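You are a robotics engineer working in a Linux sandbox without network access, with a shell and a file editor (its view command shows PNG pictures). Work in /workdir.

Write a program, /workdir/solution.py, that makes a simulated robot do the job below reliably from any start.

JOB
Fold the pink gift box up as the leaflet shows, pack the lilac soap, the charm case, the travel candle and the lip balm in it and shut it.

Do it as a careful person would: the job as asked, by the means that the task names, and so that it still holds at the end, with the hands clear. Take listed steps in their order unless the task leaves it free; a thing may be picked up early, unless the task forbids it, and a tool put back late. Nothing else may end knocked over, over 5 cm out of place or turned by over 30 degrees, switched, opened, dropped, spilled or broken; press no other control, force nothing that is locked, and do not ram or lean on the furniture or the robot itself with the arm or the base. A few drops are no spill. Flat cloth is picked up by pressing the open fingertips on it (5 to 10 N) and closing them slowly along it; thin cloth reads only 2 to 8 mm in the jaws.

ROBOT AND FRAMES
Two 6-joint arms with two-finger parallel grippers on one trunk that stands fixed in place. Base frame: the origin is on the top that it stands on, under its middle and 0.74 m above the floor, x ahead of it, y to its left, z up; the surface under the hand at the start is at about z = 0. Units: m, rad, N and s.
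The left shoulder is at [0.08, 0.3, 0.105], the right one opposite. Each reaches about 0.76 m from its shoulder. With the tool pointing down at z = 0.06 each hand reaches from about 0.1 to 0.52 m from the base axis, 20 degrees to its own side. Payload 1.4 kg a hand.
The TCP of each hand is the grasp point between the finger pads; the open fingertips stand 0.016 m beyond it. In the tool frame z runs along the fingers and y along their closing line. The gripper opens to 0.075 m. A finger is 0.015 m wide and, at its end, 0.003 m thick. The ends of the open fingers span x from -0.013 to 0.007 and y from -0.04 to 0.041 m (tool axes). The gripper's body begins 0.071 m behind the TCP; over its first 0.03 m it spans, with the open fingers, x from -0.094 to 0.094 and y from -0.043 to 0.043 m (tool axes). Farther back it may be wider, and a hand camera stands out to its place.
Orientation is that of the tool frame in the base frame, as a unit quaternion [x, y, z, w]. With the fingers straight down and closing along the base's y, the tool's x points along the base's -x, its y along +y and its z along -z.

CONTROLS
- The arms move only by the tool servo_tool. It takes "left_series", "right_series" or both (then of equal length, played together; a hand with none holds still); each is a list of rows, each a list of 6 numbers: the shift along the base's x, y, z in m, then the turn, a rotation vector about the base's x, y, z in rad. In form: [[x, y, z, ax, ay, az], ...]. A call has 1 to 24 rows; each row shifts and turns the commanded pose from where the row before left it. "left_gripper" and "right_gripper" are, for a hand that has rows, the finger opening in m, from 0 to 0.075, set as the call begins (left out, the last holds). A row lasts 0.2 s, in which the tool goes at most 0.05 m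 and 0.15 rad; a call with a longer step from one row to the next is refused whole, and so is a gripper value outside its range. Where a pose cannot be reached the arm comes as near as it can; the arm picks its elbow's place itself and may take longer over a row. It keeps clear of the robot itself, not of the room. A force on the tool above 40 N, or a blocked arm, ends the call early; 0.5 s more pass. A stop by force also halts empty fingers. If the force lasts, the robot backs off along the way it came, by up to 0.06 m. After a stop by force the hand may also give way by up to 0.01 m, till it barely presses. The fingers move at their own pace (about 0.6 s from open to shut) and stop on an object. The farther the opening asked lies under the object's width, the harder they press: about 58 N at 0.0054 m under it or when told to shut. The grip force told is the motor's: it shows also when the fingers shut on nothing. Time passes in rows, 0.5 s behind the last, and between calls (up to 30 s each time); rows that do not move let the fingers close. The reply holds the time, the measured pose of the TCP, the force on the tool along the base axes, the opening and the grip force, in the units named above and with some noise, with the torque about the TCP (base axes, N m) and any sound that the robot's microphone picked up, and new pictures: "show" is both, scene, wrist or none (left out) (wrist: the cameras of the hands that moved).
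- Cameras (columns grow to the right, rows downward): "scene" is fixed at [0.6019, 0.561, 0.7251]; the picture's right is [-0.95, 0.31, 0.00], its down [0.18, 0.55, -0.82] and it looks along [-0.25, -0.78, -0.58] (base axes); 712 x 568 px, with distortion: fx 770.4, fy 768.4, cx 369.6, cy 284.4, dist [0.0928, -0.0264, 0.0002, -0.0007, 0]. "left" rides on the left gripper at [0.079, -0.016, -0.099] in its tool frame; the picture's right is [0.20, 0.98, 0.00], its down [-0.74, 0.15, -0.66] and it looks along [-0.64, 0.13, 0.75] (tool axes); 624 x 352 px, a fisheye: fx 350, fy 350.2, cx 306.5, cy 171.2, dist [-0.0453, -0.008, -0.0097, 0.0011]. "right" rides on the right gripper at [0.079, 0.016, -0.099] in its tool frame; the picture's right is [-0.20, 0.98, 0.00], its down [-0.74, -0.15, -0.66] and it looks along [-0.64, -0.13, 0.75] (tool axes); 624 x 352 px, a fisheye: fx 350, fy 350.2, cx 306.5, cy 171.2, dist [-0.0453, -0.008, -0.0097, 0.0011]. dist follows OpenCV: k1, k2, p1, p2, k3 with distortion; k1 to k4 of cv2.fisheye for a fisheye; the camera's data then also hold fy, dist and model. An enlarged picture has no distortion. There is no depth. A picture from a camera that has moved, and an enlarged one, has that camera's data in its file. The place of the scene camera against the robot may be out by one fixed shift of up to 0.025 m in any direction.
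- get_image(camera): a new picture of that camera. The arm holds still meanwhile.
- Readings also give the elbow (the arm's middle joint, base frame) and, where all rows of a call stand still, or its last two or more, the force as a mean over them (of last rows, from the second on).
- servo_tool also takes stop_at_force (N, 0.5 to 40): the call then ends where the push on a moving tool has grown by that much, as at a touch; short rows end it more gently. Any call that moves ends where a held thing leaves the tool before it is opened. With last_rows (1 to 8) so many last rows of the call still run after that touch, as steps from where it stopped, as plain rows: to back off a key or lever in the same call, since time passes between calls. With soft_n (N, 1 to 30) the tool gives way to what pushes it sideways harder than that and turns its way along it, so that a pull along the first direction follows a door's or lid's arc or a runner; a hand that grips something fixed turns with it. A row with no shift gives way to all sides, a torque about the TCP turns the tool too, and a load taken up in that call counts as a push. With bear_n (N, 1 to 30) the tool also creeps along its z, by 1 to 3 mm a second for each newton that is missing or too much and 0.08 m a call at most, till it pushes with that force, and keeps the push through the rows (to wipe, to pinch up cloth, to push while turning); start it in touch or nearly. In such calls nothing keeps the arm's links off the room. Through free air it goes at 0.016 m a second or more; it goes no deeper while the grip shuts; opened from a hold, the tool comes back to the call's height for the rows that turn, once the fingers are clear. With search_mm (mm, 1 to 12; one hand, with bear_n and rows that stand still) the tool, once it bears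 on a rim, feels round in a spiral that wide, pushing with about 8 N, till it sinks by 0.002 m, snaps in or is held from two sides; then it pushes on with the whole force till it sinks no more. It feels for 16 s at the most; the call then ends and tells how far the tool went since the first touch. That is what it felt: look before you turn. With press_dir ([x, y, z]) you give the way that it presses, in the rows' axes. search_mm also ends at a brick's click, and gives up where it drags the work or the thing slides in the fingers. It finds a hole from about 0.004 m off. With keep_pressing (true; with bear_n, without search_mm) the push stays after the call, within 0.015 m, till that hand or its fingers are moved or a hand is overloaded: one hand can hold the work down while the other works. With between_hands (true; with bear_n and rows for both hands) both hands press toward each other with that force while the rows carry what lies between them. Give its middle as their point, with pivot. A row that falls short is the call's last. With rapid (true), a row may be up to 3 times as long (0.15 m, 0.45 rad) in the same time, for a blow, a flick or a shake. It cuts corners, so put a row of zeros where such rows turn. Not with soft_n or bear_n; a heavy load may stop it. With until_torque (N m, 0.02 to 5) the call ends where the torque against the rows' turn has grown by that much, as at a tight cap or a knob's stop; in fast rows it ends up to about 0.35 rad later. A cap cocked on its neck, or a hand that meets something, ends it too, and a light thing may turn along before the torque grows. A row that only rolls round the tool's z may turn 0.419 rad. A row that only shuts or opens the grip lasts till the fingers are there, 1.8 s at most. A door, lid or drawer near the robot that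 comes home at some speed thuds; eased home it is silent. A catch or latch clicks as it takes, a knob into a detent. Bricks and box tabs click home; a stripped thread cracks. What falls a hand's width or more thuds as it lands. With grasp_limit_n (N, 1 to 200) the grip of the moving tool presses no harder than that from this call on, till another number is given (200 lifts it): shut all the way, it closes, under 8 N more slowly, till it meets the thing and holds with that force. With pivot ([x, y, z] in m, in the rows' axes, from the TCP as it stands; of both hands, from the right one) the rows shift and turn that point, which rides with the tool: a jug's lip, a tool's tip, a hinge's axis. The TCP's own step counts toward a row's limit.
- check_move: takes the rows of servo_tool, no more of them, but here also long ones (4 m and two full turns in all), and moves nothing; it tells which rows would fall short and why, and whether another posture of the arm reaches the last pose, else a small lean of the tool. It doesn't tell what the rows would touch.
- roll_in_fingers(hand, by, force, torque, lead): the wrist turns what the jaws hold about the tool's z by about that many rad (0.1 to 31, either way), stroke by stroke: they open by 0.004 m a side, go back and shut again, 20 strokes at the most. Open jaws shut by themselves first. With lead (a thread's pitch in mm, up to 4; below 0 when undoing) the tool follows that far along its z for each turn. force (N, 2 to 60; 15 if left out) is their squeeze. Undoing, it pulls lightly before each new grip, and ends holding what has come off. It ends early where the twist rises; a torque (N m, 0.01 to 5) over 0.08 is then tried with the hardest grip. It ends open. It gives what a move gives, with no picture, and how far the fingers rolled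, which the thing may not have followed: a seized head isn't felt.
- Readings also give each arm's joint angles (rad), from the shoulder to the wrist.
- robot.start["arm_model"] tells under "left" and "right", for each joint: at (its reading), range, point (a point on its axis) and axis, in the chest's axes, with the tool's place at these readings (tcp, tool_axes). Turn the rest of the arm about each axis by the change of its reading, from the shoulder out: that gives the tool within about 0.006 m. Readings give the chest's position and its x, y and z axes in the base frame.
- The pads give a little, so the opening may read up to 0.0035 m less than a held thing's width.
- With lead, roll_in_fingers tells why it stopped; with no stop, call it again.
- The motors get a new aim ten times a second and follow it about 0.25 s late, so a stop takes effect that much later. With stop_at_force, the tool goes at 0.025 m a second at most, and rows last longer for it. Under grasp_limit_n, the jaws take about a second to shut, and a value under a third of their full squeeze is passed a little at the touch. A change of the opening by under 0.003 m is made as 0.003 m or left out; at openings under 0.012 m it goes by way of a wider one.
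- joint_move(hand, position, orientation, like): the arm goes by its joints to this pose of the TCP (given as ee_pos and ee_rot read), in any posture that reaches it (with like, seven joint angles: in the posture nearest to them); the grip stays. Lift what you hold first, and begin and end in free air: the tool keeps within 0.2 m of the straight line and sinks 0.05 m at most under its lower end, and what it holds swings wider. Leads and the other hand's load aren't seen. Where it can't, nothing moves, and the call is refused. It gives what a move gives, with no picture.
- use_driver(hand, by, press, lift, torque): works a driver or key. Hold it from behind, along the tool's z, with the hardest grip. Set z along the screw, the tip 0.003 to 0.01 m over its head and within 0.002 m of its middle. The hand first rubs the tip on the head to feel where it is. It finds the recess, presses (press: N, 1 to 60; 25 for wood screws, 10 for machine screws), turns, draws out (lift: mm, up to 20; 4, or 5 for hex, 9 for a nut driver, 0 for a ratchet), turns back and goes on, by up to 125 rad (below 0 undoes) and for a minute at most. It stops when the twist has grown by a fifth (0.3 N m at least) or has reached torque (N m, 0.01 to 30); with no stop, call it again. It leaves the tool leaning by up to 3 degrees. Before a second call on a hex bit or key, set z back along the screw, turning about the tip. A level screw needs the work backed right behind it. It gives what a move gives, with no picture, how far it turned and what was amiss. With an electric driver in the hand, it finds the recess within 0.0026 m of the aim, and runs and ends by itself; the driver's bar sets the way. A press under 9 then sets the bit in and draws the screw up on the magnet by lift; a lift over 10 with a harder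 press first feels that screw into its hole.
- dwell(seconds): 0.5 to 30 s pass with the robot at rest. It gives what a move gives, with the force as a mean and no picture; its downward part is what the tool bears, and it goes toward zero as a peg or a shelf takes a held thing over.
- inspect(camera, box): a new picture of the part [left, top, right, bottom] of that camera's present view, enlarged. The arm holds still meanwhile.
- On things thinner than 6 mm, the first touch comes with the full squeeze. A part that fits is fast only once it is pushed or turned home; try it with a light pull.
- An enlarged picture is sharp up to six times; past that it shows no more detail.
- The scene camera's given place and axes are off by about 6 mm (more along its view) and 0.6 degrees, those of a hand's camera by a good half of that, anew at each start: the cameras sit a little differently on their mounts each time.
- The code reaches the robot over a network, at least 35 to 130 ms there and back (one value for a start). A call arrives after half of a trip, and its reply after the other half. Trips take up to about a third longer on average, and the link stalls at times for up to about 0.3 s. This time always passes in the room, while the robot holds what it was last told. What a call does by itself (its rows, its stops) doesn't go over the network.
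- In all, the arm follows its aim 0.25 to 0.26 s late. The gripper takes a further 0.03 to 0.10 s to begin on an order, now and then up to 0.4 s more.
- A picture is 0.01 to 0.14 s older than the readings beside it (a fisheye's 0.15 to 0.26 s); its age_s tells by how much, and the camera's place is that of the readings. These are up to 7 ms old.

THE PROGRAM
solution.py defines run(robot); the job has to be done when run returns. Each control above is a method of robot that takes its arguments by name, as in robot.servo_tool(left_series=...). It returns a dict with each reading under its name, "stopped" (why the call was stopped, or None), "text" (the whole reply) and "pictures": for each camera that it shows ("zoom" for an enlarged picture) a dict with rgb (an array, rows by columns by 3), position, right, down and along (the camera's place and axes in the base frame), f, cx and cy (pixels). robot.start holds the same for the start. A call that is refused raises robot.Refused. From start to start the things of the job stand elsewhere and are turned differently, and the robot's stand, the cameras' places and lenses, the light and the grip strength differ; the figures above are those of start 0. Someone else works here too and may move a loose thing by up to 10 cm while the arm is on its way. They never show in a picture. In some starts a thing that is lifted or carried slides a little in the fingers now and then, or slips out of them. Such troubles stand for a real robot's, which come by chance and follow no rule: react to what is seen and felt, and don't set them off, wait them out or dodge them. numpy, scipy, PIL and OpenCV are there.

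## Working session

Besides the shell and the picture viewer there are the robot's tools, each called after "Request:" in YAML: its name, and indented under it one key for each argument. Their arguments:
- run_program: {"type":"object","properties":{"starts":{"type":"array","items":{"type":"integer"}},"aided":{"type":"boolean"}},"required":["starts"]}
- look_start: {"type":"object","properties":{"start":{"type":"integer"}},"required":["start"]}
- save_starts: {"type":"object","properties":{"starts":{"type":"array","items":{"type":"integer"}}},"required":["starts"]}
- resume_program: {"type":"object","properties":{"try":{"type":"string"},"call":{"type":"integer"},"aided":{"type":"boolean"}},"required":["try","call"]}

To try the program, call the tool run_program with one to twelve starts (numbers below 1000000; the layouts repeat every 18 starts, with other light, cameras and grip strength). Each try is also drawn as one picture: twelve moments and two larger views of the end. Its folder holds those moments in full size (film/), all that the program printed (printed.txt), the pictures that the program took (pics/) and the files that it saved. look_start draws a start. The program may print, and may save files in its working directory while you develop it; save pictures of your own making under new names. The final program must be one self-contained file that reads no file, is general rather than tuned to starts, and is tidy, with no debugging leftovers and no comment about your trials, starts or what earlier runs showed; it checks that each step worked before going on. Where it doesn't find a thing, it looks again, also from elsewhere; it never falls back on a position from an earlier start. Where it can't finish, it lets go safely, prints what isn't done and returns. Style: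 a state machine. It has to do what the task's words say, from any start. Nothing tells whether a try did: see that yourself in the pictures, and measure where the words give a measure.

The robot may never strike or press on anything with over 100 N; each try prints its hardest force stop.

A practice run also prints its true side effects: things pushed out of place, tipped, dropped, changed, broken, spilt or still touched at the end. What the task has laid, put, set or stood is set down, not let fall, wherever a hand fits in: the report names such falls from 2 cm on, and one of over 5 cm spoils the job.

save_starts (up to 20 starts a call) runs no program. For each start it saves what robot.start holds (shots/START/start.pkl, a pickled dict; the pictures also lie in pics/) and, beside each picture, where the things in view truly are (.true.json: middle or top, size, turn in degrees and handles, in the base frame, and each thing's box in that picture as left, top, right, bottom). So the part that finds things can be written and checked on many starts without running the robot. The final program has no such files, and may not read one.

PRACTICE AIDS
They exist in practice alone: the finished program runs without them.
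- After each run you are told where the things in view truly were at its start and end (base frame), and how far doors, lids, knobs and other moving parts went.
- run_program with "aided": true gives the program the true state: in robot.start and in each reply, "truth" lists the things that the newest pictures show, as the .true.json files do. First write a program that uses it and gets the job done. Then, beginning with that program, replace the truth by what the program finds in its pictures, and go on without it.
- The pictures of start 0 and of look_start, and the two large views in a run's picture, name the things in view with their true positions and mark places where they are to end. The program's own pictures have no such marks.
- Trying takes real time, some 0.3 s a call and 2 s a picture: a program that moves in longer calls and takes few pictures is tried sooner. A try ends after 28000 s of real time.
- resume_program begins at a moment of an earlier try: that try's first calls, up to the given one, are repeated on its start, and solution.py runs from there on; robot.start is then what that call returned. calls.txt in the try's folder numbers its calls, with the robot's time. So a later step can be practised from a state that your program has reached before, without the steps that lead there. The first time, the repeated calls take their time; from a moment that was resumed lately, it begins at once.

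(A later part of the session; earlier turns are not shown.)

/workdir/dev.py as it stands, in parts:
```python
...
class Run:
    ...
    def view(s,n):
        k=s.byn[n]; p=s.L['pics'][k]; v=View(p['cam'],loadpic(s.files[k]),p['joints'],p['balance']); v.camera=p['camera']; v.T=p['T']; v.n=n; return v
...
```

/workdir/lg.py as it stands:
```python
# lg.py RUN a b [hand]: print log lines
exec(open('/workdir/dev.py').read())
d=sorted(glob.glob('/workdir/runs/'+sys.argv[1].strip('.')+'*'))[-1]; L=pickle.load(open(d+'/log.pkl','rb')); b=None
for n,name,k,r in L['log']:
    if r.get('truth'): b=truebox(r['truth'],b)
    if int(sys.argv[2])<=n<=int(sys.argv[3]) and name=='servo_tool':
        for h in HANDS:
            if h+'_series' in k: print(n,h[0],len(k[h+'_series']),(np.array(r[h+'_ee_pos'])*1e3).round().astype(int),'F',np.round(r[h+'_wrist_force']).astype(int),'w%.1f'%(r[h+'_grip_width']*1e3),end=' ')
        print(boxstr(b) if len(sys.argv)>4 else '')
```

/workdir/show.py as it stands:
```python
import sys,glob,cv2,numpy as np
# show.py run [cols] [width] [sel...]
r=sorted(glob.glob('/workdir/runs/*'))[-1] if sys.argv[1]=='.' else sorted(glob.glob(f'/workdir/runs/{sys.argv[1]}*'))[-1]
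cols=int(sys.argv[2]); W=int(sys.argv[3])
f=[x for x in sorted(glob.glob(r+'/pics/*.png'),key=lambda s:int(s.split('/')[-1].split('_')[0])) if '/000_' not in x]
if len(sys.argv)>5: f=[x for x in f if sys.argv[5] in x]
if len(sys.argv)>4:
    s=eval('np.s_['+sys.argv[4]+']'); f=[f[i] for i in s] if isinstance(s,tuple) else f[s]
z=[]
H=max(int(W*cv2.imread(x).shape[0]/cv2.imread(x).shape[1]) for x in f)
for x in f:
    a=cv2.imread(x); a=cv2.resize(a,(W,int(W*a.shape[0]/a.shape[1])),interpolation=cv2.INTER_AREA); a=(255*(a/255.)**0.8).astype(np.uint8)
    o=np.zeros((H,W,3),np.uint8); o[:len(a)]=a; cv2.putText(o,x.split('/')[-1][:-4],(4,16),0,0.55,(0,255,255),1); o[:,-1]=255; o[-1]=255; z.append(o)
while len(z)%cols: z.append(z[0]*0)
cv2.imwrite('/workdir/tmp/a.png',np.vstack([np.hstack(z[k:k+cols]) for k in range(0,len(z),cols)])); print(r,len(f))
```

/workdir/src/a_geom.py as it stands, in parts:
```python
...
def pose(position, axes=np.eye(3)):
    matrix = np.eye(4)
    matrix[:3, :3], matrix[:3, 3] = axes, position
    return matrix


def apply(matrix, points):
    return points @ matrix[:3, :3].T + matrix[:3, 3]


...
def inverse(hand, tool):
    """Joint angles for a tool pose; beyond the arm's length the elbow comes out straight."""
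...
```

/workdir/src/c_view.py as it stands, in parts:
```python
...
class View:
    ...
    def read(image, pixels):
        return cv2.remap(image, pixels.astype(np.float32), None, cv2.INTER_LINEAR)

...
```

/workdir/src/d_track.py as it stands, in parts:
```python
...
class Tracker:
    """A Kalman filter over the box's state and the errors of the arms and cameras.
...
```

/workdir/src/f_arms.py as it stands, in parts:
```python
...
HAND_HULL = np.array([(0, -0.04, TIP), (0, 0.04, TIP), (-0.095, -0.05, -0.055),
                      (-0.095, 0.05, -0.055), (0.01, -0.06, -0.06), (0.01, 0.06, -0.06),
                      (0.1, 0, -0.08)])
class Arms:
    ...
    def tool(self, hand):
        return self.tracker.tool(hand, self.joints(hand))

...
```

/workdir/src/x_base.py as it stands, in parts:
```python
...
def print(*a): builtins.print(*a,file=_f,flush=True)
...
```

Request:
run_program:
  starts: [0,12,16,5]
  aided: true

```text
start 0: the program ran to its end; ended at 550 s after 335 calls; force stops 1, the hardest at 40 N; side effects: pamper box inner is still touched; pamper box left side is still touched; picture: runs/062_start0/film.png
truly, at the start (base frame, m): pink gift box middle [0.261, -0.298, 0.002], turned 85.0 degrees; lilac soap middle [0.399, -0.546, 0.013], turned 122.0 degrees; pink gift box inside top [0.26, -0.298, 0.003], turned 85.0 degrees; charm case middle [0.178, -0.55, 0.015], turned 152.0 degrees; travel candle middle [0.12, -0.053, 0.014], turned -34.0 degrees; lip balm middle [0.407, -0.005, 0.012], turned -84.0 degrees; pink gift box inner wall middle [0.399, -0.309, 0.002], turned to 0.0 degrees (shut 90.0, open 0.0); pink gift box wall top middle [0.374, -0.307, 0.002], turned to -0.0 degrees (shut 90.0, open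 0.0); pink gift box front wall middle [0.349, -0.305, 0.002], turned to -0.0 degrees (shut 90.0, open 0.0); pink gift box right front ear middle [0.361, -0.193, 0.002], turned to -0.0 degrees (shut 90.0, open 0.0); pink gift box left front ear middle [0.342, -0.418, 0.002], turned to -0.0 degrees (shut 90.0, open 0.0); pink gift box right side middle [0.271, -0.185, 0.002], turned to 0.0 degrees (shut 90.0, open 0.0); pink gift box left side middle [0.252, -0.411, 0.002], turned to 0.0 degrees (shut 90.0, open 0.0); pink gift box back wall middle [0.173, -0.291, 0.002], turned to -0.0 degrees (shut 90.0, open 0.0); pink gift box right back ear middle [0.183, -0.178, 0.002], turned to 0.0 degrees (shut 90.0, open 0.0); pink gift box left back ear middle [0.165, -0.403, 0.002], turned to 0.0 degrees (shut 90.0, open 0.0)
truly, at the end (base frame, m): pink gift box middle [0.257, 0.051, 0.001], turned 160.0 degrees; lilac soap middle [0.399, -0.546, 0.013], turned 122.0 degrees; pink gift box inside top [0.256, 0.05, 0.003], turned 160.0 degrees; charm case middle [0.178, -0.55, 0.015], turned 152.0 degrees; travel candle middle [0.274, -0.594, 0.014], turned -19.0 degrees; lip balm middle [0.172, -0.653, 0.012], turned 156.0 degrees; pink gift box left back ear middle [0.297, -0.032, 0.022], turned to 86.8 degrees (shut 90.0, open 0.0); pink gift box left side middle [0.342, 0.02, 0.023], turned to 92.1 degrees (shut 90.0, open 0.0); pink gift box right front ear middle [0.218, 0.133, 0.023], turned to 87.5 degrees (shut 90.0, open 0.0); pink gift box inner wall middle [0.279, 0.113, 0.044], turned to 42.4 degrees (shut 90.0, open 0.0); pink gift box wall top middle [0.287, 0.135, 0.039], turned to 77.1 degrees (shut 90.0, open 0.0); pink gift box front wall middle [0.283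, 0.126, 0.019], turned to 54.6 degrees (shut 90.0, open 0.0); pink gift box right side middle [0.171, 0.082, 0.023], turned to 90.3 degrees (shut 90.0, open 0.0); pink gift box left front ear middle [0.338, 0.09, 0.022], turned to 89.0 degrees (shut 90.0, open 0.0); pink gift box back wall middle [0.227, -0.032, 0.002], turned to 0.2 degrees (shut 90.0, open 0.0); pink gift box right back ear middle [0.171, 0.012, 0.023], turned to 85.4 degrees (shut 90.0, open 0.0)
truly, parts that move: pink gift box inner wall turns from 90 (shut) to 0 (open) degrees: 0 at the start, 0 to 66.8 on the way, 42.4 at the end; pink gift box wall top turns from 90 (shut) to 0 (open) degrees: -0 at the start, -0 to 96.6 on the way, 77.1 at the end; pink gift box front wall turns from 90 (shut) to 0 (open) degrees: -0 at the start, -0.3 to 90.7 on the way, 54.6 at the end; pink gift box right front ear turns from 90 (shut) to 0 (open) degrees: -0 at the start, -1.3 to 132.7 on the way, 87.5 at the end; pink gift box left front ear turns from 90 (shut) to 0 (open) degrees: -0 at the start, -1.3 to 164.8 on the way, 89 at the end; pink gift box right side turns from 90 (shut) to 0 (open) degrees: 0 at the start, 0 to 136.3 on the way, 90.3 at the end; pink gift box left side turns from 90 (shut) to 0 (open) degrees: 0 at the start, 0 to 136.3 on the way, 92.1 at the end; pink gift box back wall turns from 90 (shut) to 0 (open) degrees: -0 at the start, -1.1 to 1 on the way, 0.2 at the end

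start 12: the program ran to its end; ended at 624 s after 396 calls; force stops 0; side effects: pamper box inner is still touched; pamper box left side is still touched; picture: runs/062_start12/film.png
truly, at the start (base frame, m): pink gift box middle [0.247, 0.28, 0.002], turned 116.0 degrees; lilac soap middle [0.115, 0.023, 0.013], turned -32.0 degrees; pink gift box inside top [0.245, 0.279, 0.003], turned 116.0 degrees; charm case middle [0.334, 0.114, 0.015], turned 118.0 degrees; travel candle middle [0.37, 0.557, 0.014], turned -149.0 degrees; lip balm middle [0.104, 0.553, 0.012], turned -48.0 degrees; pink gift box inner wall middle [0.37, 0.341, 0.002], turned to 0.0 degrees (shut 90.0, open 0.0); pink gift box wall top middle [0.348, 0.33, 0.002], turned to -0.0 degrees (shut 90.0, open 0.0); pink gift box front wall middle [0.326, 0.319, 0.002], turned to -0.0 degrees (shut 90.0, open 0.0); pink gift box left front ear middle [0.378, 0.219, 0.002], turned to -0.0 degrees (shut 90.0, open 0.0); pink gift box left side middle [0.297, 0.179, 0.002], turned to 0.0 degrees (shut 90.0, open 0.0); pink gift box right front ear middle [0.278, 0.421, 0.002], turned to -0.0 degrees (shut 90.0, open 0.0); pink gift box right side middle [0.197, 0.381, 0.002], turned to 0.0 degrees (shut 90.0, open 0.0); pink gift box back wall middle [0.168, 0.241, 0.002], turned to -0.0 degrees (shut 90.0, open 0.0); pink gift box left back ear middle [0.219, 0.14, 0.002], turned to 0.0 degrees (shut 90.0, open 0.0); pink gift box right back ear middle [0.118, 0.342, 0.002], turned to 0.0 degrees (shut 90.0, open 0.0)
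truly, at the end (base frame, m): pink gift box middle [0.275, 0.056, 0.001], turned 161.0 degrees; lilac soap middle [0.239, 0.553, 0.013], turned -134.0 degrees; pink gift box inside top [0.274, 0.055, 0.003], turned 161.0 degrees; charm case middle [0.241, 0.662, 0.015], turned -137.0 degrees; travel candle middle [0.37, 0.557, 0.014], turned -149.0 degrees; lip balm middle [0.104, 0.553, 0.012], turned -48.0 degrees; pink gift box left back ear middle [0.317, -0.027, 0.022], turned to 86.6 degrees (shut 90.0, open 0.0); pink gift box left side middle [0.361, 0.027, 0.023], turned to 92.1 degrees (shut 90.0, open 0.0); pink gift box inner wall middle [0.297, 0.121, 0.044], turned to 62.6 degrees (shut 90.0, open 0.0); pink gift box right front ear middle [0.235, 0.137, 0.023], turned to 89.6 degrees (shut 90.0, open 0.0); pink gift box wall top middle [0.305, 0.142, 0.039], turned to 60.3 degrees (shut 90.0, open 0.0); pink gift box front wall middle [0.301, 0.132, 0.019], turned to 53.0 degrees (shut 90.0, open 0.0); pink gift box right side middle [0.189, 0.086, 0.023], turned to 90.2 degrees (shut 90.0, open 0.0); pink gift box back wall middle [0.246, -0.027, 0.002], turned to 0.2 degrees (shut 90.0, open 0.0); pink gift box left front ear middle [0.356, 0.096, 0.022], turned to 88.9 degrees (shut 90.0, open 0.0); pink gift box right back ear middle [0.19, 0.017, 0.023], turned to 85.8 degrees (shut 90.0, open 0.0)
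truly, parts that move: pink gift box inner wall turns from 90 (shut) to 0 (open) degrees: 0 at the start, 0 to 107.4 on the way, 62.6 at the end; pink gift box wall top turns from 90 (shut) to 0 (open) degrees: -0 at the start, -0 to 82.8 on the way, 60.3 at the end; pink gift box front wall turns from 90 (shut) to 0 (open) degrees: -0 at the start, -0.3 to 91.1 on the way, 53 at the end; pink gift box left front ear turns from 90 (shut) to 0 (open) degrees: -0 at the start, -1.3 to 161.2 on the way, 88.9 at the end; pink gift box left side turns from 90 (shut) to 0 (open) degrees: 0 at the start, 0 to 135.8 on the way, 92.1 at the end; pink gift box right front ear turns from 90 (shut) to 0 (open) degrees: -0 at the start, -1.3 to 133.9 on the way, 89.6 at the end; pink gift box right side turns from 90 (shut) to 0 (open) degrees: 0 at the start, 0 to 136.3 on the way, 90.2 at the end; pink gift box back wall turns from 90 (shut) to 0 (open) degrees: -0 at the start, -0.9 to 1.6 on the way, 0.2 at the end

start 16: the program ran to its end; ended at 709 s after 420 calls; force stops 2, the hardest at 40 N; side effects: pamper box inner is still touched; pamper box left side is still touched; picture: runs/062_start16/film.png
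truly, at the start (base frame, m): pink gift box middle [0.178, 0.081, 0.002], turned -94.0 degrees; lilac soap middle [0.14, -0.135, 0.013], turned -19.0 degrees; pink gift box inside top [0.18, 0.081, 0.003], turned -94.0 degrees; charm case middle [0.292, -0.111, 0.015], turned 151.0 degrees; travel candle middle [0.274, 0.423, 0.014], turned 93.0 degrees; lip balm middle [0.162, 0.417, 0.012], turned 13.0 degrees; pink gift box right lid wing middle [0.344, -0.035, 0.002], turned to 0.0 degrees (shut 90.0, open 0.0); pink gift box right back ear middle [0.257, -0.039, 0.002], turned to 0.0 degrees (shut 90.0, open 0.0); pink gift box right side middle [0.17, -0.032, 0.002], turned to 0.0 degrees (shut 90.0, open 0.0); pink gift box lid flap middle [0.427, 0.062, 0.002], turned to -0.0 degrees (shut 90.0, open 0.0); pink gift box lid middle [0.349, 0.068, 0.002], turned to -0.0 degrees (shut 90.0, open 0.0); pink gift box back wall middle [0.266, 0.074, 0.002], turned to -0.0 degrees (shut 90.0, open 0.0); pink gift box right front ear middle [0.08, -0.025, 0.002], turned to -0.0 degrees (shut 90.0, open 0.0)
truly, at the end (base frame, m): pink gift box middle [0.26, 0.054, 0.001], turned 160.0 degrees; lilac soap middle [0.222, 0.55, 0.013], turned 134.0 degrees; pink gift box inside top [0.26, 0.052, 0.003], turned 160.0 degrees; charm case middle [0.275, 0.629, 0.015], turned -136.0 degrees; travel candle middle [0.324, 0.529, 0.014], turned 78.0 degrees; lip balm middle [0.148, 0.626, 0.012], turned -106.0 degrees; pink gift box left back ear middle [0.3, -0.03, 0.022], turned to 86.4 degrees (shut 90.0, open 0.0); pink gift box inner wall middle [0.282, 0.111, 0.044], turned to 52.2 degrees (shut 90.0, open 0.0); pink gift box left side middle [0.346, 0.022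, 0.023], turned to 92.1 degrees (shut 90.0, open 0.0); pink gift box right front ear middle [0.222, 0.136, 0.023], turned to 87.8 degrees (shut 90.0, open 0.0); pink gift box wall top middle [0.29, 0.133, 0.042], turned to 67.9 degrees (shut 90.0, open 0.0); pink gift box front wall middle [0.287, 0.126, 0.021], turned to 61.9 degrees (shut 90.0, open 0.0); pink gift box right side middle [0.175, 0.085, 0.023], turned to 90.0 degrees (shut 90.0, open 0.0); pink gift box back wall middle [0.23, -0.029, 0.002], turned to 0.5 degrees (shut 90.0, open 0.0); pink gift box left front ear middle [0.342, 0.092, 0.022], turned to 88.7 degrees (shut 90.0, open 0.0); pink gift box right back ear middle [0.175, 0.016, 0.023], turned to 85.5 degrees (shut 90.0, open 0.0)
truly, parts that move: pink gift box right lid wing turns from 90 (shut) to 0 (open) degrees: 0 at the start, 0 to 1.1 on the way, 1.1 at the end; pink gift box right back ear turns from 90 (shut) to 0 (open) degrees: 0 at the start, -1.4 to 165.5 on the way, 85.5 at the end; pink gift box right side turns from 90 (shut) to 0 (open) degrees: 0 at the start, 0 to 135.9 on the way, 90 at the end; pink gift box lid flap turns from 90 (shut) to 0 (open) degrees: -0 at the start, -0 to 0.8 on the way, 0.7 at the end; pink gift box lid turns from 90 (shut) to 0 (open) degrees: -0 at the start, -0.2 to 0.3 on the way, -0 at the end; pink gift box back wall turns from 90 (shut) to 0 (open) degrees: -0 at the start, -1 to 2.1 on the way, 0.5 at the end; pink gift box right front ear turns from 90 (shut) to 0 (open) degrees: -0 at the start, -1.4 to 133.2 on the way, 87.8 at the end; pink gift box left back ear turns from 90 (shut) to 0 (open) degrees: 0 at the start, -1.4 to 164.9 on the way, 86.4 at the end

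start 5: the program ran to its end; ended at 202 s after 120 calls; force stops 0; side effects: none; picture: runs/062_start5/film.png
truly, at the start (base frame, m): pink gift box middle [0.322, 0.24, 0.002], turned 116.0 degrees; lilac soap middle [0.224, 0.012, 0.013], turned 120.0 degrees; pink gift box inside top [0.32, 0.239, 0.003], turned 116.0 degrees; charm case middle [0.014, 0.126, 0.015], turned 166.0 degrees; travel candle middle [0.253, 0.443, 0.014], turned 104.0 degrees; lip balm middle [0.296, 0.539, 0.012], turned -97.0 degrees; pink gift box right front ear middle [0.354, 0.381, 0.002], turned to -0.0 degrees (shut 90.0, open 0.0); pink gift box right side middle [0.273, 0.342, 0.002], turned to 0.0 degrees (shut 90.0, open 0.0); pink gift box right back ear middle [0.194, 0.303, 0.002], turned to 0.0 degrees (shut 90.0, open 0.0); pink gift box right lid wing middle [0.121, 0.256, 0.002], turned to 0.0 degrees (shut 90.0, open 0.0); pink gift box front wall middle [0.401, 0.278, 0.002], turned to -0.0 degrees (shut 90.0, open 0.0); pink gift box wall top middle [0.424, 0.289, 0.002], turned to -0.0 degrees (shut 90.0, open 0.0); pink gift box inner wall middle [0.446, 0.3, 0.002], turned to 0.0 degrees (shut 90.0, open 0.0); pink gift box left back ear middle [0.292, 0.1, 0.002], turned to 0.0 degrees (shut 90.0, open 0.0); pink gift box left lid wing middle [0.21, 0.071, 0.002], turned to 0.0 degrees (shut 90.0, open 0.0); pink gift box back wall middle [0.243, 0.201, 0.002], turned to -0.0 degrees (shut 90.0, open 0.0)
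truly, at the end (base frame, m): pink gift box middle [0.322, 0.241, 0.002], turned 116.0 degrees; lilac soap middle [0.202, 0.566, 0.013], turned -45.0 degrees; pink gift box inside top [0.321, 0.24, 0.003], turned 116.0 degrees; charm case middle [0.014, 0.126, 0.015], turned 166.0 degrees; travel candle middle [0.253, 0.443, 0.014], turned 104.0 degrees; lip balm middle [0.252, 0.608, 0.012], turned -163.0 degrees; pink gift box lid flap middle [0.098, 0.132, 0.002], turned to 0.0 degrees (shut 90.0, open 0.0); pink gift box lid middle [0.168, 0.166, 0.002], turned to 0.0 degrees (shut 90.0, open 0.0); pink gift box left lid wing middle [0.211, 0.073, 0.002], turned to -0.0 degrees (shut 90.0, open 0.0); pink gift box right lid wing middle [0.121, 0.258, 0.002], turned to -0.0 degrees (shut 90.0, open 0.0); pink gift box back wall middle [0.243, 0.203, 0.002], turned to -0.0 degrees (shut 90.0, open 0.0); pink gift box left back ear middle [0.293, 0.101, 0.002], turned to 0.0 degrees (shut 90.0, open 0.0); pink gift box right back ear middle [0.194, 0.304, 0.002], turned to 0.0 degrees (shut 90.0, open 0.0); leaflet middle [-0.162, 0.266, 0.133], turned 89.0 degrees; pink gift box left side middle [0.372, 0.139, 0.002], turned to 0.0 degrees (shut 90.0, open 0.0); pink gift box right side middle [0.273, 0.343, 0.002], turned to 0.0 degrees (shut 90.0, open 0.0)
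truly, parts that move: pink gift box right front ear turns from 90 (shut) to 0 (open) degrees: -0 at the start, -0 to -0 on the way, 0 at the end; pink gift box right side turns from 90 (shut) to 0 (open) degrees: 0 at the start, 0 to 0 on the way, 0 at the end; pink gift box right back ear turns from 90 (shut) to 0 (open) degrees: 0 at the start, 0 to 0 on the way, 0 at the end; pink gift box right lid wing turns from 90 (shut) to 0 (open) degrees: 0 at the start, 0 to 0 on the way, -0 at the end; pink gift box front wall turns from 90 (shut) to 0 (open) degrees: -0 at the start, -0 to -0 on the way, 0 at the end; pink gift box wall top turns from 90 (shut) to 0 (open) degrees: -0 at the start, -0 to -0 on the way, -0 at the end; pink gift box inner wall turns from 90 (shut) to 0 (open) degrees: 0 at the start, 0 to 0 on the way, -0 at the end; pink gift box left back ear turns from 90 (shut) to 0 (open) degrees: 0 at the start, 0 to 0 on the way, 0 at the end
```

```bash
cd /workdir; ./out 062 '*' '^(==|!!|  >>|  \. put|  \. gifts)' | grep -v -E "fold_ear|fold_side" | cut -c1-150
```

```text
#### 062_start0
== survey 1 t1 (261,-298,2) h-5 
  . gifts lilac [7, 5] charm [11, 2] trave [3, 1] lip b [5, 4]
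== clear_table 17 t22 (261,-298,2) h-5 
  . put trave [2, -2] [ 0.28 -0.6 ]
== clear_table 34 t48 (261,-298,2) h-5 
  . put lip b [5, -3] [ 0.18 -0.66]
== clear_table 50 t71 (261,-298,2) h-5 
== centre_blank 50 t71 (261,-298,2) h-5 
== centre_blank 59 t94 (283,8,2) h4 
== calibrate 59 t94 (283,8,2) h4 
== overhang 86 t142 (283,8,2) h4 
== overhang 92 t154 (438,0,2) h2 
== lift_sides 92 t154 (438,0,2) h2 
== lift_sides 107 t175 (289,-4,2) h2 s+38 s-37
== raise_front 193 t349 (284,2,2) h-7 s+69 fe+66 be+86 s-69 fe-84 be-87
== recover 202 t368 (255,53,27) h70 nose-1 roll-14 s+69 fe+66 be+86 s-78 fe-84 be-87
!! TROUBLE stopped in row 3 (left hand): the force on the tool passed its limit at 40 N (the readings are from after the stop); the commanded pose is 
== raise_front 212 t381 (254,52,2) h70 s+69 fe+66 be+86 s-69 fe-84 be-87
== roll_front 231 t413 (257,52,2) h70 fr=42 s+63 fe+67 be+86 s-92 fe-88 be-87
== recover 249 t435 (257,50,2) h71 fr=90 to=92 in=67 s+89 fe+90 be+86 s-90 fe-90 be-87
!! TROUBLE stopped in row 2 (left hand): the held thing left the tool; the commanded pose is now the measured one ['roll_front', 'pinch', 'play', 'pla
== lock_front 259 t450 (255,51,2) h71 fr=52 to=53 in=35 s+70 fe+73 be+86 s-69 fe-84 be-87
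== raise_front 259 t450 (255,51,2) h71 fr=52 to=53 in=35 s+70 fe+73 be+86 s-69 fe-84 be-87
== roll_front 266 t466 (256,51,2) h70 fr=52 to=53 in=35 s+70 fe+73 be+85 s-91 fe-88 be-87
== recover 291 t493 (256,52,2) h70 fr=60 to=74 in=46 s+90 fe+88 be+85 s-92 fe-89 be-87
!! TROUBLE an ear is in the inner wall's way ['roll_front']
== lock_front 301 t508 (254,50,2) h71 fr=52 to=53 in=35 s+70 fe+73 be+85 s-69 fe-84 be-87
== raise_front 301 t508 (254,50,2) h71 fr=52 to=53 in=35 s+70 fe+73 be+85 s-69 fe-84 be-87
== roll_front 308 t523 (256,51,2) h70 fr=52 to=53 in=35 s+70 fe+73 be+85 s-92 fe-88 be-87
== recover 333 t550 (257,51,2) h70 fr=55 to=77 in=42 s+90 fe+88 be+85 s-92 fe-89 be-87
!! TROUBLE an ear is in the inner wall's way ['roll_front']
== END recover 334 t550 (257,51,2) h70 fr=55 to=77 in=42 s+90 fe+88 be+85 s-92 fe-89 be-87
#### 062_start12
== survey 1 t1 (247,280,2) h26 
  . gifts lilac [-2, -2] charm [-5, -5] trave [-1, -4] lip b [-1, -3]
== clear_table 17 t23 (247,280,2) h26 
  . put lilac [-13, -6] [0.23 0.55]
== clear_table 33 t45 (247,280,2) h26 
  . put charm [-9, -10] [0.23 0.65]
== clear_table 48 t66 (247,280,2) h26 
== centre_blank 48 t66 (247,280,2) h26 
== centre_blank 57 t87 (272,21,2) h15 
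== calibrate 57 t87 (272,21,2) h15 
== overhang 84 t136 (272,21,2) h15 
== overhang 90 t149 (391,11,2) h6 
== lift_sides 90 t149 (391,11,2) h6 
== lift_sides 105 t171 (306,5,2) h1 s+37 s-37
== raise_front 191 t346 (299,2,2) h-4 s+69 fe+67 be+86 s-69 fe-83 be-87
== roll_front 209 t376 (274,47,2) h71 fr=37 s+63 fe+67 be+86 s-92 fe-89 be-87
== lock_front 234 t408 (266,43,2) h71 fr=52 to=45 in=52 s+72 fe+74 be+86 s-69 fe-82 be-87
== raise_front 234 t408 (266,43,2) h71 fr=52 to=45 in=52 s+72 fe+74 be+86 s-69 fe-82 be-87
== roll_front 241 t423 (273,56,2) h71 fr=52 to=45 in=52 s+72 fe+74 be+86 s-92 fe-88 be-87
== recover 266 t451 (273,56,2) h71 fr=58 to=59 in=63 s+90 fe+93 be+86 s-92 fe-89 be-87
!! TROUBLE an ear is in the inner wall's way ['roll_front']
== lock_front 277 t466 (272,55,2) h72 fr=52 to=45 in=52 s+72 fe+74 be+86 s-69 fe-82 be-87
== raise_front 277 t466 (272,55,2) h72 fr=52 to=45 in=52 s+72 fe+74 be+86 s-69 fe-82 be-87
== roll_front 285 t483 (274,56,2) h71 fr=52 to=45 in=52 s+72 fe+74 be+86 s-92 fe-88 be-87
== recover 310 t511 (275,56,2) h71 fr=57 to=58 in=64 s+90 fe+88 be+86 s-92 fe-89 be-87
!! TROUBLE an ear is in the inner wall's way ['roll_front']
== lock_front 319 t522 (273,55,2) h71 fr=52 to=45 in=52 s+72 fe+74 be+86 s-69 fe-82 be-87
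== raise_front 319 t522 (273,55,2) h71 fr=52 to=45 in=52 s+72 fe+74 be+86 s-69 fe-82 be-87
== roll_front 326 t537 (275,56,2) h71 fr=52 to=45 in=52 s+72 fe+74 be+86 s-92 fe-88 be-87
== recover 351 t565 (275,56,2) h71 fr=54 to=60 in=63 s+90 fe+90 be+86 s-92 fe-89 be-87
!! TROUBLE an ear is in the inner wall's way ['roll_front']
== lock_front 361 t580 (273,55,2) h71 fr=52 to=45 in=52 s+72 fe+74 be+86 s-69 fe-82 be-87
== raise_front 361 t580 (273,55,2) h71 fr=52 to=45 in=52 s+72 fe+74 be+86 s-69 fe-82 be-87
== roll_front 369 t596 (275,56,2) h71 fr=52 to=45 in=52 s+72 fe+74 be+86 s-92 fe-88 be-87
== recover 394 t624 (275,56,2) h71 fr=53 to=60 in=63 s+90 fe+90 be+86 s-92 fe-89 be-87
!! TROUBLE an ear is in the inner wall's way ['roll_front']
== END recover 395 t624 (275,56,2) h71 fr=53 to=60 in=63 s+90 fe+90 be+86 s-92 fe-89 be-87
#### 062_start16
== survey 1 t1 (178,80,2) h176 
  . gifts lilac [2, 0] charm [0, 1] trave [3, -4] lip b [4, -3]
== clear_table 19 t26 (178,81,2) h176 
  . put lilac [-2, -9] [0.22 0.54]
== clear_table 36 t55 (178,81,2) h176 
  . put charm [-4, -11] [0.27 0.62]
== clear_table 56 t84 (178,80,2) h176 
  . put trave [1, -5] [0.32 0.52]
== clear_table 70 t98 (178,81,2) h176 
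  . put lip b [4, -3] [0.15 0.62]
== clear_table 86 t117 (178,81,2) h176 
== centre_blank 86 t117 (178,81,2) h176 
== calibrate 86 t117 (178,81,2) h176 
== overhang 114 t170 (178,80,2) h176 
== overhang 120 t185 (214,33,2) h132 
== overhang 126 t199 (237,33,2) h105 
== overhang 132 t214 (258,30,2) h81 
== overhang 138 t228 (275,23,2) h59 
== overhang 144 t243 (288,8,2) h29 
== overhang 150 t257 (382,5,2) h9 
== overhang 156 t269 (390,2,2) h5 
== lift_sides 156 t269 (390,2,2) h5 
== lift_sides 171 t292 (293,-4,2) h1 s+38 s-37
== raise_front 255 t466 (280,-3,2) h-2 s+69 fe+67 be+86 s-69 fe-82 be-87
== recover 264 t486 (257,49,29) h70 nose-1 roll-15 s+69 fe+67 be+86 s-77 fe-82 be-87
!! TROUBLE stopped in row 3 (left hand): the force on the tool passed its limit at 40 N (the readings are from after the stop); the commanded pose is 
== raise_front 275 t500 (257,49,2) h71 s+68 fe+67 be+86 s-69 fe-82 be-86
== recover 284 t520 (257,51,26) h70 nose-2 roll-14 s+68 fe+67 be+86 s-79 fe-82 be-86
!! TROUBLE stopped in row 3 (left hand): the force on the tool passed its limit at 40 N (the readings are from after the stop); the commanded pose is 
== raise_front 294 t534 (256,50,2) h70 s+68 fe+67 be+86 s-69 fe-82 be-86
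== roll_front 312 t564 (263,51,2) h70 fr=41 s+63 fe+67 be+86 s-92 fe-90 be-86
== lock_front 343 t606 (252,49,2) h67 fr=51 to=53 in=44 s+73 fe+75 be+86 s-69 fe-82 be-86
== raise_front 343 t606 (252,49,2) h67 fr=51 to=53 in=44 s+73 fe+75 be+86 s-69 fe-82 be-86
== roll_front 351 t622 (259,54,2) h70 fr=51 to=53 in=44 s+73 fe+75 be+86 s-92 fe-88 be-86
== recover 376 t650 (259,54,2) h70 fr=67 to=66 in=54 s+90 fe+88 be+86 s-92 fe-89 be-86
!! TROUBLE an ear is in the inner wall's way ['roll_front']
== lock_front 386 t665 (258,53,2) h70 fr=52 to=53 in=44 s+74 fe+75 be+86 s-69 fe-82 be-86
== raise_front 386 t665 (258,53,2) h70 fr=52 to=53 in=44 s+74 fe+75 be+86 s-69 fe-82 be-86
== roll_front 393 t681 (260,54,2) h70 fr=51 to=53 in=44 s+73 fe+75 be+86 s-92 fe-88 be-86
== recover 418 t709 (260,54,2) h70 fr=62 to=68 in=52 s+90 fe+88 be+86 s-92 fe-89 be-86
!! TROUBLE an ear is in the inner wall's way ['roll_front']
== END recover 419 t709 (260,54,2) h70 fr=62 to=68 in=52 s+90 fe+88 be+86 s-92 fe-89 be-86
#### 062_start5
== survey 1 t1 (322,240,2) h26 
  . gifts lilac [-20, -5] charm [-19, -6] trave [-14, -4] lip b [-14, -5]
== clear_table 19 t27 (322,240,2) h26 
  . put lilac [-21, -13] [0.18 0.55]
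== clear_table 36 t57 (322,241,2) h26 
  >> 39 ch, approached as far as the arm can: row 5 (row 5: the arm would meet the robot's body; short by 0.005 m and 0.035 rad)
== recover 39 t65 (322,241,2) h26 
!! TROUBLE an arm fell short of its path ['clear_table', 'park', 'carry', 'carry', 'hover', 'travel', 'play']
== survey 46 t75 (322,241,2) h26 
  . gifts lilac [-17, -5] charm [-18, -5] trave [-15, -5] lip b [-15, -5]
== clear_table 64 t103 (322,241,2) h26 
  >> 66 , approached as far as the arm can: row 24 (row 24: the arm would meet the robot's body; short by 0.006 m and 0.087 rad)
== recover 66 t112 (322,241,2) h26 
!! TROUBLE an arm fell short of its path ['clear_table', 'park', 'carry', 'carry', 'hover', 'travel', 'play']
== survey 72 t120 (322,241,2) h26 
  . gifts lilac [-14, -8] charm [-17, -4] trave [-14, -4] lip b [-15, -5]
== clear_table 90 t148 (322,241,2) h26 
  >> 92 , approached as far as the arm can: row 24 (row 24: the arm would meet the robot's body; short by 0.008 m and 0.122 rad)
== recover 92 t157 (322,241,2) h26 
!! TROUBLE an arm fell short of its path ['clear_table', 'park', 'carry', 'carry', 'hover', 'travel', 'play']
== survey 98 t165 (322,241,2) h26 
  . gifts lilac [-16, -5] charm [-16, -4] trave [-14, -5] lip b [-15, -5]
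== clear_table 116 t192 (322,241,2) h26 
  >> 118 , approached as far as the arm can: row 24 (row 24: the arm would meet the robot's body; short by 0.007 m and 0.122 rad)
== recover 118 t202 (322,241,2) h26 
!! TROUBLE an arm fell short of its path ['clear_table', 'park', 'carry', 'carry', 'hover', 'travel', 'play']
== END recover 119 t202 (322,241,2) h26 
```

```bash
cd /workdir && cat rel.py; python3 lg.py 062_start0 200 202 b; python3 lg.py 062_start0 232 250 b | sed 's/be[+-]8[0-9]//g'; echo; python3 lg.py 062_start12 210 230 b| sed 's/be[+-]8[0-9]//g'; echo;  python3 lg.py 062_start16 313 339 b| sed 's/be[+-]8[0-9]//g'; for s in 0 12 16; do ./out 062 $s | grep -B3 -A2 -m1 "== roll_front" | grep look; done
```

```text
# rel.py RUN a b hand panel : fingertips in a panel's frame (tracker errors of the last snapshot before a)
exec(open('/workdir/dev.py').read())
d=sorted(glob.glob('/workdir/runs/'+sys.argv[1].strip('.')+'*'))[-1]; L=pickle.load(open(d+'/log.pkl','rb')); a,z=int(sys.argv[2]),int(sys.argv[3]); h=sys.argv[4]; P=sys.argv[5]
S=pickle.loads([s for n,s in L['snaps'] if n<=a][-1]); t=Tracker(); t.errors=S['errors']; b=S['true'] and Box(*S['true'])
for n,name,k,r in L['log']:
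    if n>=a-6 and r.get('truth'): b=truebox(r['truth'],b)
    if a<=n<=z and name=='servo_tool':
        q=inverse(h,pose(r[h+'_ee_pos'],Rotation.from_quat(r[h+'_ee_rot']).as_matrix())); T=invert(b.frames[P])@t.tool(h,q); w=r[h+'_grip_width']
        print(n,*[np.round(apply(T,vec(0,s*w/2,TIP))*1e3).astype(int).tolist() for s in (1,-1)],'z',T[:3,2].round(2),'F',np.round(b.frames[P][:3,:3].T@r[h+'_wrist_force']).astype(int),boxstr(b) if len(sys.argv)>6 else '')
200 l 13 [317 231  43] F [ 0 -1  2] w43.9 (255,53,27) h70 nose-1 roll-14 s+69 fe+66 be+86 s-78 fe-84 be-87
201 l 1 [316 231  38] F [0 0 1] w43.9 (255,53,28) h70 nose-1 roll-14 s+69 fe+66 be+86 s-78 fe-84 be-87
202 l 3 [312 222  34] F [0 1 1] w43.9 (255,53,27) h70 nose-1 roll-14 s+69 fe+66 be+86 s-78 fe-84 be-87
232 l 8 [289 222  47] F [0 0 1] w37.1 (257,52,2) h70 fr=42 s+63 fe+67  s-92 fe-88 
234 l 6 [260 148  80] F [3 3 0] w36.9 (257,52,2) h70 fr=90 to=5 in=4 s+61 fe+91  s-92 fe-90 
235 l 4 [253 130  73] F [2 5 4] w36.9 (257,52,2) h70 fr=91 to=35 in=13 s+62 fe+105  s-92 fe-90 
236 l 2 [250 122  62] F [0 7 9] w36.9 (257,52,2) h70 fr=91 to=66 in=14 s+77 fe+125  s-92 fe-90 
237 l 2 [250 122  64] F [0 3 3] w36.9 (257,52,2) h70 fr=91 to=66 in=11 s+76 fe+121  s-92 fe-90 
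238 l 2 [249 121  61] F [ 1  6 11] w36.9 (257,51,2) h70 fr=91 to=67 in=15 s+79 fe+124  s-92 fe-90 
239 l 2 [250 121  63] F [0 3 3] w36.9 (257,51,2) h70 fr=90 to=67 in=12 s+78 fe+121  s-92 fe-90 
240 l 3 [250 120  59] F [-2  6 14] w36.9 (257,51,2) h70 fr=90 to=69 in=25 s+87 fe+121  s-92 fe-90 
241 l 3 [250 118  64] F [2 1 2] w36.9 (257,51,2) h70 fr=91 to=62 in=16 s+82 fe+105  s-92 fe-90 
242 l 2 [248 116  60] F [0 4 6] w37.0 (257,51,2) h70 fr=91 to=65 in=22 s+84 fe+106  s-92 fe-90 
243 l 2 [248 115  62] F [0 3 1] w37.0 (257,51,2) h70 fr=90 to=65 in=18 s+83 fe+105  s-92 fe-90 
244 l 3 [248 115  53] F [0 2 7] w37.0 (257,51,2) h70 fr=90 to=68 in=38 s+87 fe+101  s-92 fe-90 
245 r 1 [331 -25  37] F [-1 -3 15] w2.0 (257,51,2) h70 fr=90 to=70 in=36 s+88 fe+101  s-90 fe-90 
246 l 3 [250 115  37] F [-1  0  1] w29.9 (257,51,2) h70 fr=89 to=96 in=44 s+90 fe+90  s-90 fe-90 
247 l 7 [249 114  36] F [1 3 5] w30.0 247 r 7 [332 -25  37] F [-2 -2 18] w2.0 (257,52,2) h70 fr=90 to=97 in=43 s+90 fe+90  s-90 fe-90 
248 l 3 [251 118  36] F [1 0 0] w20.9 (257,50,2) h71 fr=89 to=89 in=67 s+89 fe+90  s-90 fe-90 
249 l 7 [250 118  36] F [-1  3 -1] w19.4 249 r 7 [331 -22  39] F [-1 -1  4] w2.0 (257,50,2) h71 fr=90 to=92 in=67 s+89 fe+90  s-90 fe-90 

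210 l 7 [305 220  41] F [ 1 -1  1] w37.1 (274,47,2) h71 fr=37 s+63 fe+67  s-92 fe-89 
212 l 8 [276 141  81] F [ 1  2 -1] w36.7 (274,47,2) h71 fr=90 to=4 in=3 s+62 fe+91  s-92 fe-90 
213 l 4 [268 121  75] F [1 5 4] w36.7 (274,47,2) h71 fr=91 to=35 in=13 s+63 fe+105  s-92 fe-90 
214 l 2 [264 111  65] F [0 7 8] w36.7 (274,47,2) h71 fr=91 to=65 in=13 s+75 fe+124  s-92 fe-90 
215 l 2 [265 111  67] F [0 3 3] w36.7 (274,47,2) h71 fr=91 to=64 in=10 s+74 fe+120  s-92 fe-90 
216 l 2 [264 110  65] F [-2  6  8] w36.7 (274,47,2) h71 fr=91 to=66 in=14 s+78 fe+122  s-92 fe-90 
217 l 2 [264 108  68] F [2 2 4] w36.7 (274,47,2) h71 fr=90 to=65 in=10 s+77 fe+117  s-92 fe-90 
218 l 3 [263 106  62] F [-2  4 10] w36.7 (274,47,2) h71 fr=90 to=68 in=25 s+86 fe+118  s-92 fe-90 
219 r 1 [341 -10  45] F [ 0  3 12] w2.2 (274,47,2) h71 fr=91 to=72 in=22 s+87 fe+118  s-91 fe-95 
220 l 3 [262 103  58] F [-2  9 21] w31.0 (274,47,2) h71 fr=91 to=79 in=23 s+92 fe+115  s-91 fe-102 
221 l 3 [263 106  58] F [-2  6 13] w23.4 (274,47,2) h71 fr=91 to=57 in=60 s+92 fe+102  s-91 fe-106 
222 l 2 [265 110  58] F [ 0  5 13] w12.6 (274,46,2) h72 fr=91 to=76 in=74 s+92 fe+90  s-91 fe-90 
223 l 2 [266 111  58] F [-2  2 14] w10.1 (274,46,2) h71 fr=91 to=82 in=80 s+89 fe+90  s-91 fe-90 
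224 l 4 [265 111  56] F [-3  4 21] w10.4 (274,45,2) h71 fr=90 to=83 in=80 s+89 fe+90  s-90 fe-90 
225 l 2 [264 111  39] F [-1  2  6] w13.3 (274,45,2) h71 fr=91 to=70 in=107 s+89 fe+90  s-90 fe-90 
226 l 3 [268 106  42] F [ 1 -4  2] w35.3 (274,45,2) h71 fr=86 to=65 in=75 s+88 fe+89  s-90 fe-89 
227 l 3 [268 106  88] F [ 0  0 -1] w35.3 (273,45,2) h72 fr=52 to=45 in=52 s+72 fe+74  s-90 fe-87 
228 r 3 [344 -10  48] F [2 2 2] w2.2 (274,45,2) h72 fr=52 to=45 in=52 s+72 fe+74  s-90 fe-87 
229 r 1 [345 -10  48] F [ 2  0 -1] w18.0 (269,46,2) h72 fr=52 to=45 in=52 s+72 fe+74  s-74 fe-82 
230 r 2 [337 -33  75] F [ 0  0 -2] w18.0 (266,43,2) h71 fr=52 to=45 in=52 s+72 fe+74  s-69 fe-82 

313 l 8 [297 218  48] F [1 0 1] w36.9 (263,51,2) h70 fr=41 s+63 fe+67  s-92 fe-90 
315 l 6 [270 146  81] F [1 1 0] w36.9 (263,51,2) h70 fr=90 to=4 in=3 s+62 fe+91  s-92 fe-90 
316 l 4 [261 126  72] F [3 3 4] w36.9 (263,51,2) h70 fr=91 to=37 in=13 s+63 fe+106  s-92 fe-90 
317 l 2 [258 118  62] F [1 6 9] w36.9 (263,50,2) h70 fr=91 to=65 in=13 s+76 fe+125  s-92 fe-90 
318 l 2 [258 117  64] F [0 2 2] w36.9 (263,51,2) h70 fr=91 to=64 in=10 s+75 fe+120  s-92 fe-90 
319 l 2 [258 116  62] F [-1  6  9] w36.9 (263,51,2) h70 fr=91 to=67 in=14 s+79 fe+123  s-92 fe-90 
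320 l 2 [258 115  63] F [1 4 3] w36.9 (263,50,2) h70 fr=90 to=67 in=12 s+78 fe+119  s-92 fe-90 
321 l 3 [258 114  59] F [-1  4 11] w36.9 (263,50,2) h70 fr=90 to=69 in=25 s+87 fe+119  s-92 fe-90 
322 l 3 [258 114  65] F [1 0 2] w36.9 (263,50,2) h70 fr=91 to=60 in=16 s+81 fe+104  s-92 fe-90 
323 l 2 [257 112  60] F [1 2 5] w37.2 (263,51,2) h70 fr=91 to=64 in=21 s+83 fe+105  s-92 fe-90 
324 l 2 [258 113  62] F [2 1 2] w37.2 (263,51,2) h70 fr=91 to=64 in=18 s+83 fe+104  s-92 fe-90 
325 l 3 [258 112  53] F [-1  2  7] w36.9 (263,51,2) h70 fr=90 to=68 in=38 s+87 fe+100  s-92 fe-90 
326 r 1 [337 -21  38] F [-2  0 15] w2.1 (263,51,2) h70 fr=90 to=70 in=36 s+88 fe+100  s-90 fe-90 
327 l 3 [258 111  39] F [0 4 6] w30.3 (263,50,2) h70 fr=91 to=97 in=38 s+90 fe+91  s-90 fe-90 
328 l 3 [261 116  39] F [1 1 0] w19.8 (263,50,2) h70 fr=90 to=98 in=56 s+90 fe+90  s-90 fe-90 
329 l 7 [260 115  39] F [1 2 1] w19.8 329 r 7 [337 -21  38] F [-3 -2 17] w2.1 (263,50,2) h70 fr=91 to=98 in=56 s+90 fe+90  s-90 fe-90 
330 l 2 [260 116  39] F [2 3 2] w16.8 (263,50,2) h70 fr=90 to=88 in=71 s+89 fe+90  s-90 fe-90 
331 l 2 [260 117  39] F [2 3 5] w14.7 (262,50,2) h70 fr=90 to=80 in=84 s+89 fe+90  s-90 fe-90 
332 l 4 [260 118  39] F [ 1  7 12] w14.7 (262,50,2) h70 fr=91 to=79 in=85 s+89 fe+90  s-90 fe-92 
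333 l 2 [260 117  39] F [ 2  6 10] w17.1 (262,50,2) h70 fr=91 to=79 in=86 s+89 fe+90  s-90 fe-92 
334 l 3 [257 113  33] F [ 0 -4  0] w35.4 (263,50,3) h70 fr=87 to=75 in=66 s+88 fe+89  s-90 fe-89 
335 l 3 [256 114  79] F [-1  0  0] w35.7 (262,50,2) h70 fr=52 to=53 in=44 s+74 fe+75  s-89 fe-87 
336 r 3 [337 -18  40] F [ 0 -1  2] w2.1 (263,50,2) h70 fr=52 to=53 in=44 s+73 fe+75  s-89 fe-87 
337 r 1 [336 -20  40] F [ 0 -1  1] w18.0 (259,51,2) h70 fr=52 to=53 in=44 s+73 fe+75  s-75 fe-82 
338 r 2 [326 -39  66] F [ 0  0 -1] w18.0 (252,49,2) h67 fr=51 to=53 in=44 s+73 fe+75  s-69 fe-82 
339 r 24 [308 -78 231] F [ 1  1 -1] w75.0 (252,49,2) h67 fr=51 to=53 in=44 s+73 fe+75  s-69 fe-82 
  . look 212 lr q0.76 +9 -0 +0.1
  . look 231 l q0.70 +8 +1 +0.5
  . look 233 l q0.85 +7 +0 +0.4
  . look 209 l q0.52 -8 -5 -0.0
  . look 211 l q0.54 -9 -5 -0.1
  . look 234 lr q0.59 -4 -5 -0.8 to 71/45 in 98/52 fe+ 90/74 fe- 93/82
  . look 294 lr q0.76 +6 -0 -0.1
  . look 312 l q0.56 +5 -1 +0.1
  . look 314 l q0.62 +5 -1 +0.1
  . look 343 lr q0.67 +7 -1 -0.1 to 72/53 in 97/44 fe+ 91/75
```

```bash
cd /workdir
cat plan.py guard.py; python3 - <<'EOF'
exec(open('/workdir/dev.py').read())
for r,ns in (('062_start0',(200,201,202,219,220,221,222)),('062_start16',(262,263,264,284)),('062_start12',(198,199,200))):
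    R=Run(r)
    for n in ns:
        e=R.log[n]
        if 'left_series' not in e[2]: continue
        S=pickle.loads([s for m,s in R.L['snaps'] if m<=n][-1]); t=Tracker(); t.errors=S['errors']; x=e[3]
        q=inverse('left',pose(x['left_ee_pos'],Rotation.from_quat(x['left_ee_rot']).as_matrix())); T=t.tool('left',q)
        print(r,n,q.round(2),(apply(T,HAND_HULL)[:,2]*1e3).round(),T[:3,2].round(2),T[:3,1].round(2),bool(x['stopped']),x['left_moment'],[w[0] for w in x['where']][-3:])
print(np.round(Run('062_start0').log[202][2]['left_series'],3))
EOF
python3 show.py 062_start16 3 600 0:3 zoom
```

```text
exec(open('/workdir/dev.py').read()); exec(open('/workdir/guard.py').read())
import itertools
OWN={('motor','mast'):.062,('body','mast'):.045,('cam','mast'):.045,('wrist','mast'):.066,('motor','upper'):.094,('motor','foot'):.11,('body','upper'):.09,('body','foot'):.105,('cam','upper'):.065,('cam','foot'):.068}
RR=dict(motor=.04,body=.025,cam=.025,wrist=.05,fore=.04)
def margin(tools):
    "tools: dict hand->pose. gives (joint slack rad, clearance m, what)"
    Q={h:inverse(h,T) for h,T in tools.items()}; sl=min(slack(q) for q in Q.values())
    if sl<-0.05: return sl,0,''
    c=[(d-OWN[k],k) for h,q in Q.items() for k,d in own(h,q).items()]
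    if len(Q)==2: c+=[(d-RR[k[0]]-RR[k[1]],k) for k,d in dists(Q['left'],Q['right']).items()]
    return (sl,*min(c))
def worst(seq):
    sl=min(slack(inverse(h,T)) for t in seq for h,T in t.items())
    if sl<-0.05: return round(float(sl),2),0,''
    m=[margin(t) for t in seq]; c=min((x[1],x[2]) for x in m)
    return round(float(sl),2),round(float(c[0]),3),c[1]
def parts(h,q):
    T,_=forward(h,q); s=HANDS[h]; R1=turn(q[0]*Z); p2=shoulder(h)+R1@vec(.02,0,0); p3=p2+R1@turn(q[1]*Y)@vec(0,0,.264); R3=R1@turn((q[1]+q[2]-np.pi/2)*Y); p4=p3+R3@vec(.245,0,.06); p5=apply(T,vec(-.044,0,-.1663))
    L=lambda a,b,n=6: np.linspace(a,b,n)
    return dict(motor=apply(T,L(vec(-.044,0,-.08),vec(-.044,0,-.18))),body=apply(T,np.array([(x,y,-.065) for x in (-.085,-.045,-.005) for y in(-.025,.025)])),cam=apply(T,L(vec(-.02,0,-.12),vec(.085,-.016*s,-.105))),
      wrist=L(p4,p5,3),fore=L(p3+R3@vec(0.04,0,.06),p4),upper=L(p2,p3,12),foot=L(shoulder(h)*(1,1,.3),shoulder(h),4))
MAST=np.r_[np.linspace(vec(0,0,0),vec(0,0,.5),30),[vec(.035*np.cos(a),.035*np.sin(a),z) for a in range(7) for z in (0.02,.06,.1)]]
def dmin(a,b): return norm(a[:,None]-b[None],axis=2).min()
def dists(ql,qr):
    A,B=parts('left',ql),parts('right',qr); K=['motor','body','cam','wrist','fore']
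    o={}
    for a in K:
        for b in K: k=tuple(sorted((a,b))); o[k]=min(o.get(k,9),dmin(A[a],B[b]))
    return o
def own(h,q):
    A=parts(h,q); return {**{(a,'mast'):dmin(A[a],MAST) for a in('motor','body','cam','wrist')},**{(a,b):dmin(A[a],A[b]) for a in('motor','body','cam') for b in('upper','foot')}}
062_start0 200 [ 0.27  0.49  1.98  1.16 -1.08  0.66] [ 69.  -2. 123.  35. 118.  11.  58.] [ 0.04 -0.9  -0.43] [ 0.16  0.43 -0.89] False [0.05, 0.04, -0.05] ['slide_on', 'travel', 'play']
062_start0 201 [ 0.27  0.52  1.98  1.16 -1.08  0.68] [ 64.  -8. 117.  27. 112.   5.  54.] [ 0.03 -0.91 -0.42] [ 0.15  0.42 -0.89] False [0.04, 0.03, -0.08] ['slide_on', 'settle', 'play']
062_start0 202 [ 0.25  0.49  2.04  1.07 -1.1   0.6 ] [ 61. -11. 113.  23. 109.   2.  52.] [ 0.04 -0.91 -0.42] [ 0.13  0.42 -0.9 ] True [-0.03, 0.04, 0.03] ['raise_front', 'slide_on', 'play']
062_start0 219 [ 0.27  0.52  1.96  1.17 -1.09  0.68] [ 67.  -4. 121.  32. 115.   8.  55.] [ 0.04 -0.91 -0.42] [ 0.16  0.42 -0.89] False [-0.01, 0.03, -0.01] ['slide_on', 'travel', 'play']
062_start0 220 [ 0.27  0.54  1.97  1.17 -1.1   0.7 ] [ 62. -10. 114.  24. 110.   1.  51.] [ 0.03 -0.91 -0.4 ] [ 0.15  0.4  -0.9 ] False [0.02, 0.0, -0.04] ['slide_on', 'settle', 'play']
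062_start0 221 [ 0.27  0.54  1.98  1.18 -1.1   0.7 ] [ 64.  -8. 115.  24. 111.   3.  52.] [ 0.03 -0.92 -0.4 ] [ 0.14  0.4  -0.91] False [0.01, 0.02, -0.02] ['slide_on', 'settle', 'play']
062_start0 222 [ 0.13  0.39  2.17  0.84 -1.14  0.38] [ 61. -11. 113.  24. 109.   2.  51.] [ 0.03 -0.91 -0.41] [ 0.14  0.41 -0.9 ] False [0.01, 0.01, 0.0] ['raise_front', 'slide_on', 'play']
062_start16 263 [ 0.26  0.51  1.98  1.15 -1.06  0.67] [ 66.  -6. 119.  30. 114.   6.  54.] [ 0.03 -0.91 -0.42] [ 0.16  0.42 -0.89] False [0.0, 0.0, 0.02] ['slide_on', 'travel', 'play']
062_start16 264 [ 0.25  0.5   2.02  1.09 -1.07  0.62] [ 61. -11. 113.  24. 109.   2.  51.] [ 0.03 -0.91 -0.42] [ 0.14  0.42 -0.9 ] True [0.01, -0.04, 0.0] ['raise_front', 'slide_on', 'play']
062_start16 284 [ 0.24  0.49  2.04  1.06 -1.09  0.58] [ 62. -11. 113.  23. 109.   1.  51.] [ 0.04 -0.91 -0.41] [ 0.13  0.41 -0.9 ] True [-0.01, 0.02, 0.0] ['raise_front', 'slide_on', 'play']
062_start12 198 [ 0.28  0.51  1.95  1.14 -1.08  0.78] [ 69.  -3. 123.  33. 117.  10.  58.] [ 0.03 -0.91 -0.42] [ 0.16  0.42 -0.89] False [0.0, 0.03, 0.03] ['slide_on', 'travel', 'play']
062_start12 199 [ 0.28  0.53  1.96  1.13 -1.09  0.78] [ 64.  -8. 116.  27. 112.   5.  54.] [ 0.03 -0.91 -0.42] [ 0.14  0.42 -0.9 ] False [0.06, 0.01, -0.01] ['slide_on', 'settle', 'play']
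062_start12 200 [ 0.14  0.38  2.15  0.81 -1.13  0.48] [ 63.  -8. 116.  27. 112.   5.  54.] [ 0.03 -0.91 -0.42] [ 0.14  0.42 -0.89] False [0.02, -0.01, -0.04] ['raise_front', 'slide_on', 'play']
[[-0.005 -0.016  0.001  0.011 -0.002 -0.   ]
 [-0.006 -0.015  0.001  0.006 -0.003 -0.001]
 [-0.007 -0.015  0.002  0.    -0.003 -0.002]]
/workdir/runs/062_start16 3
```

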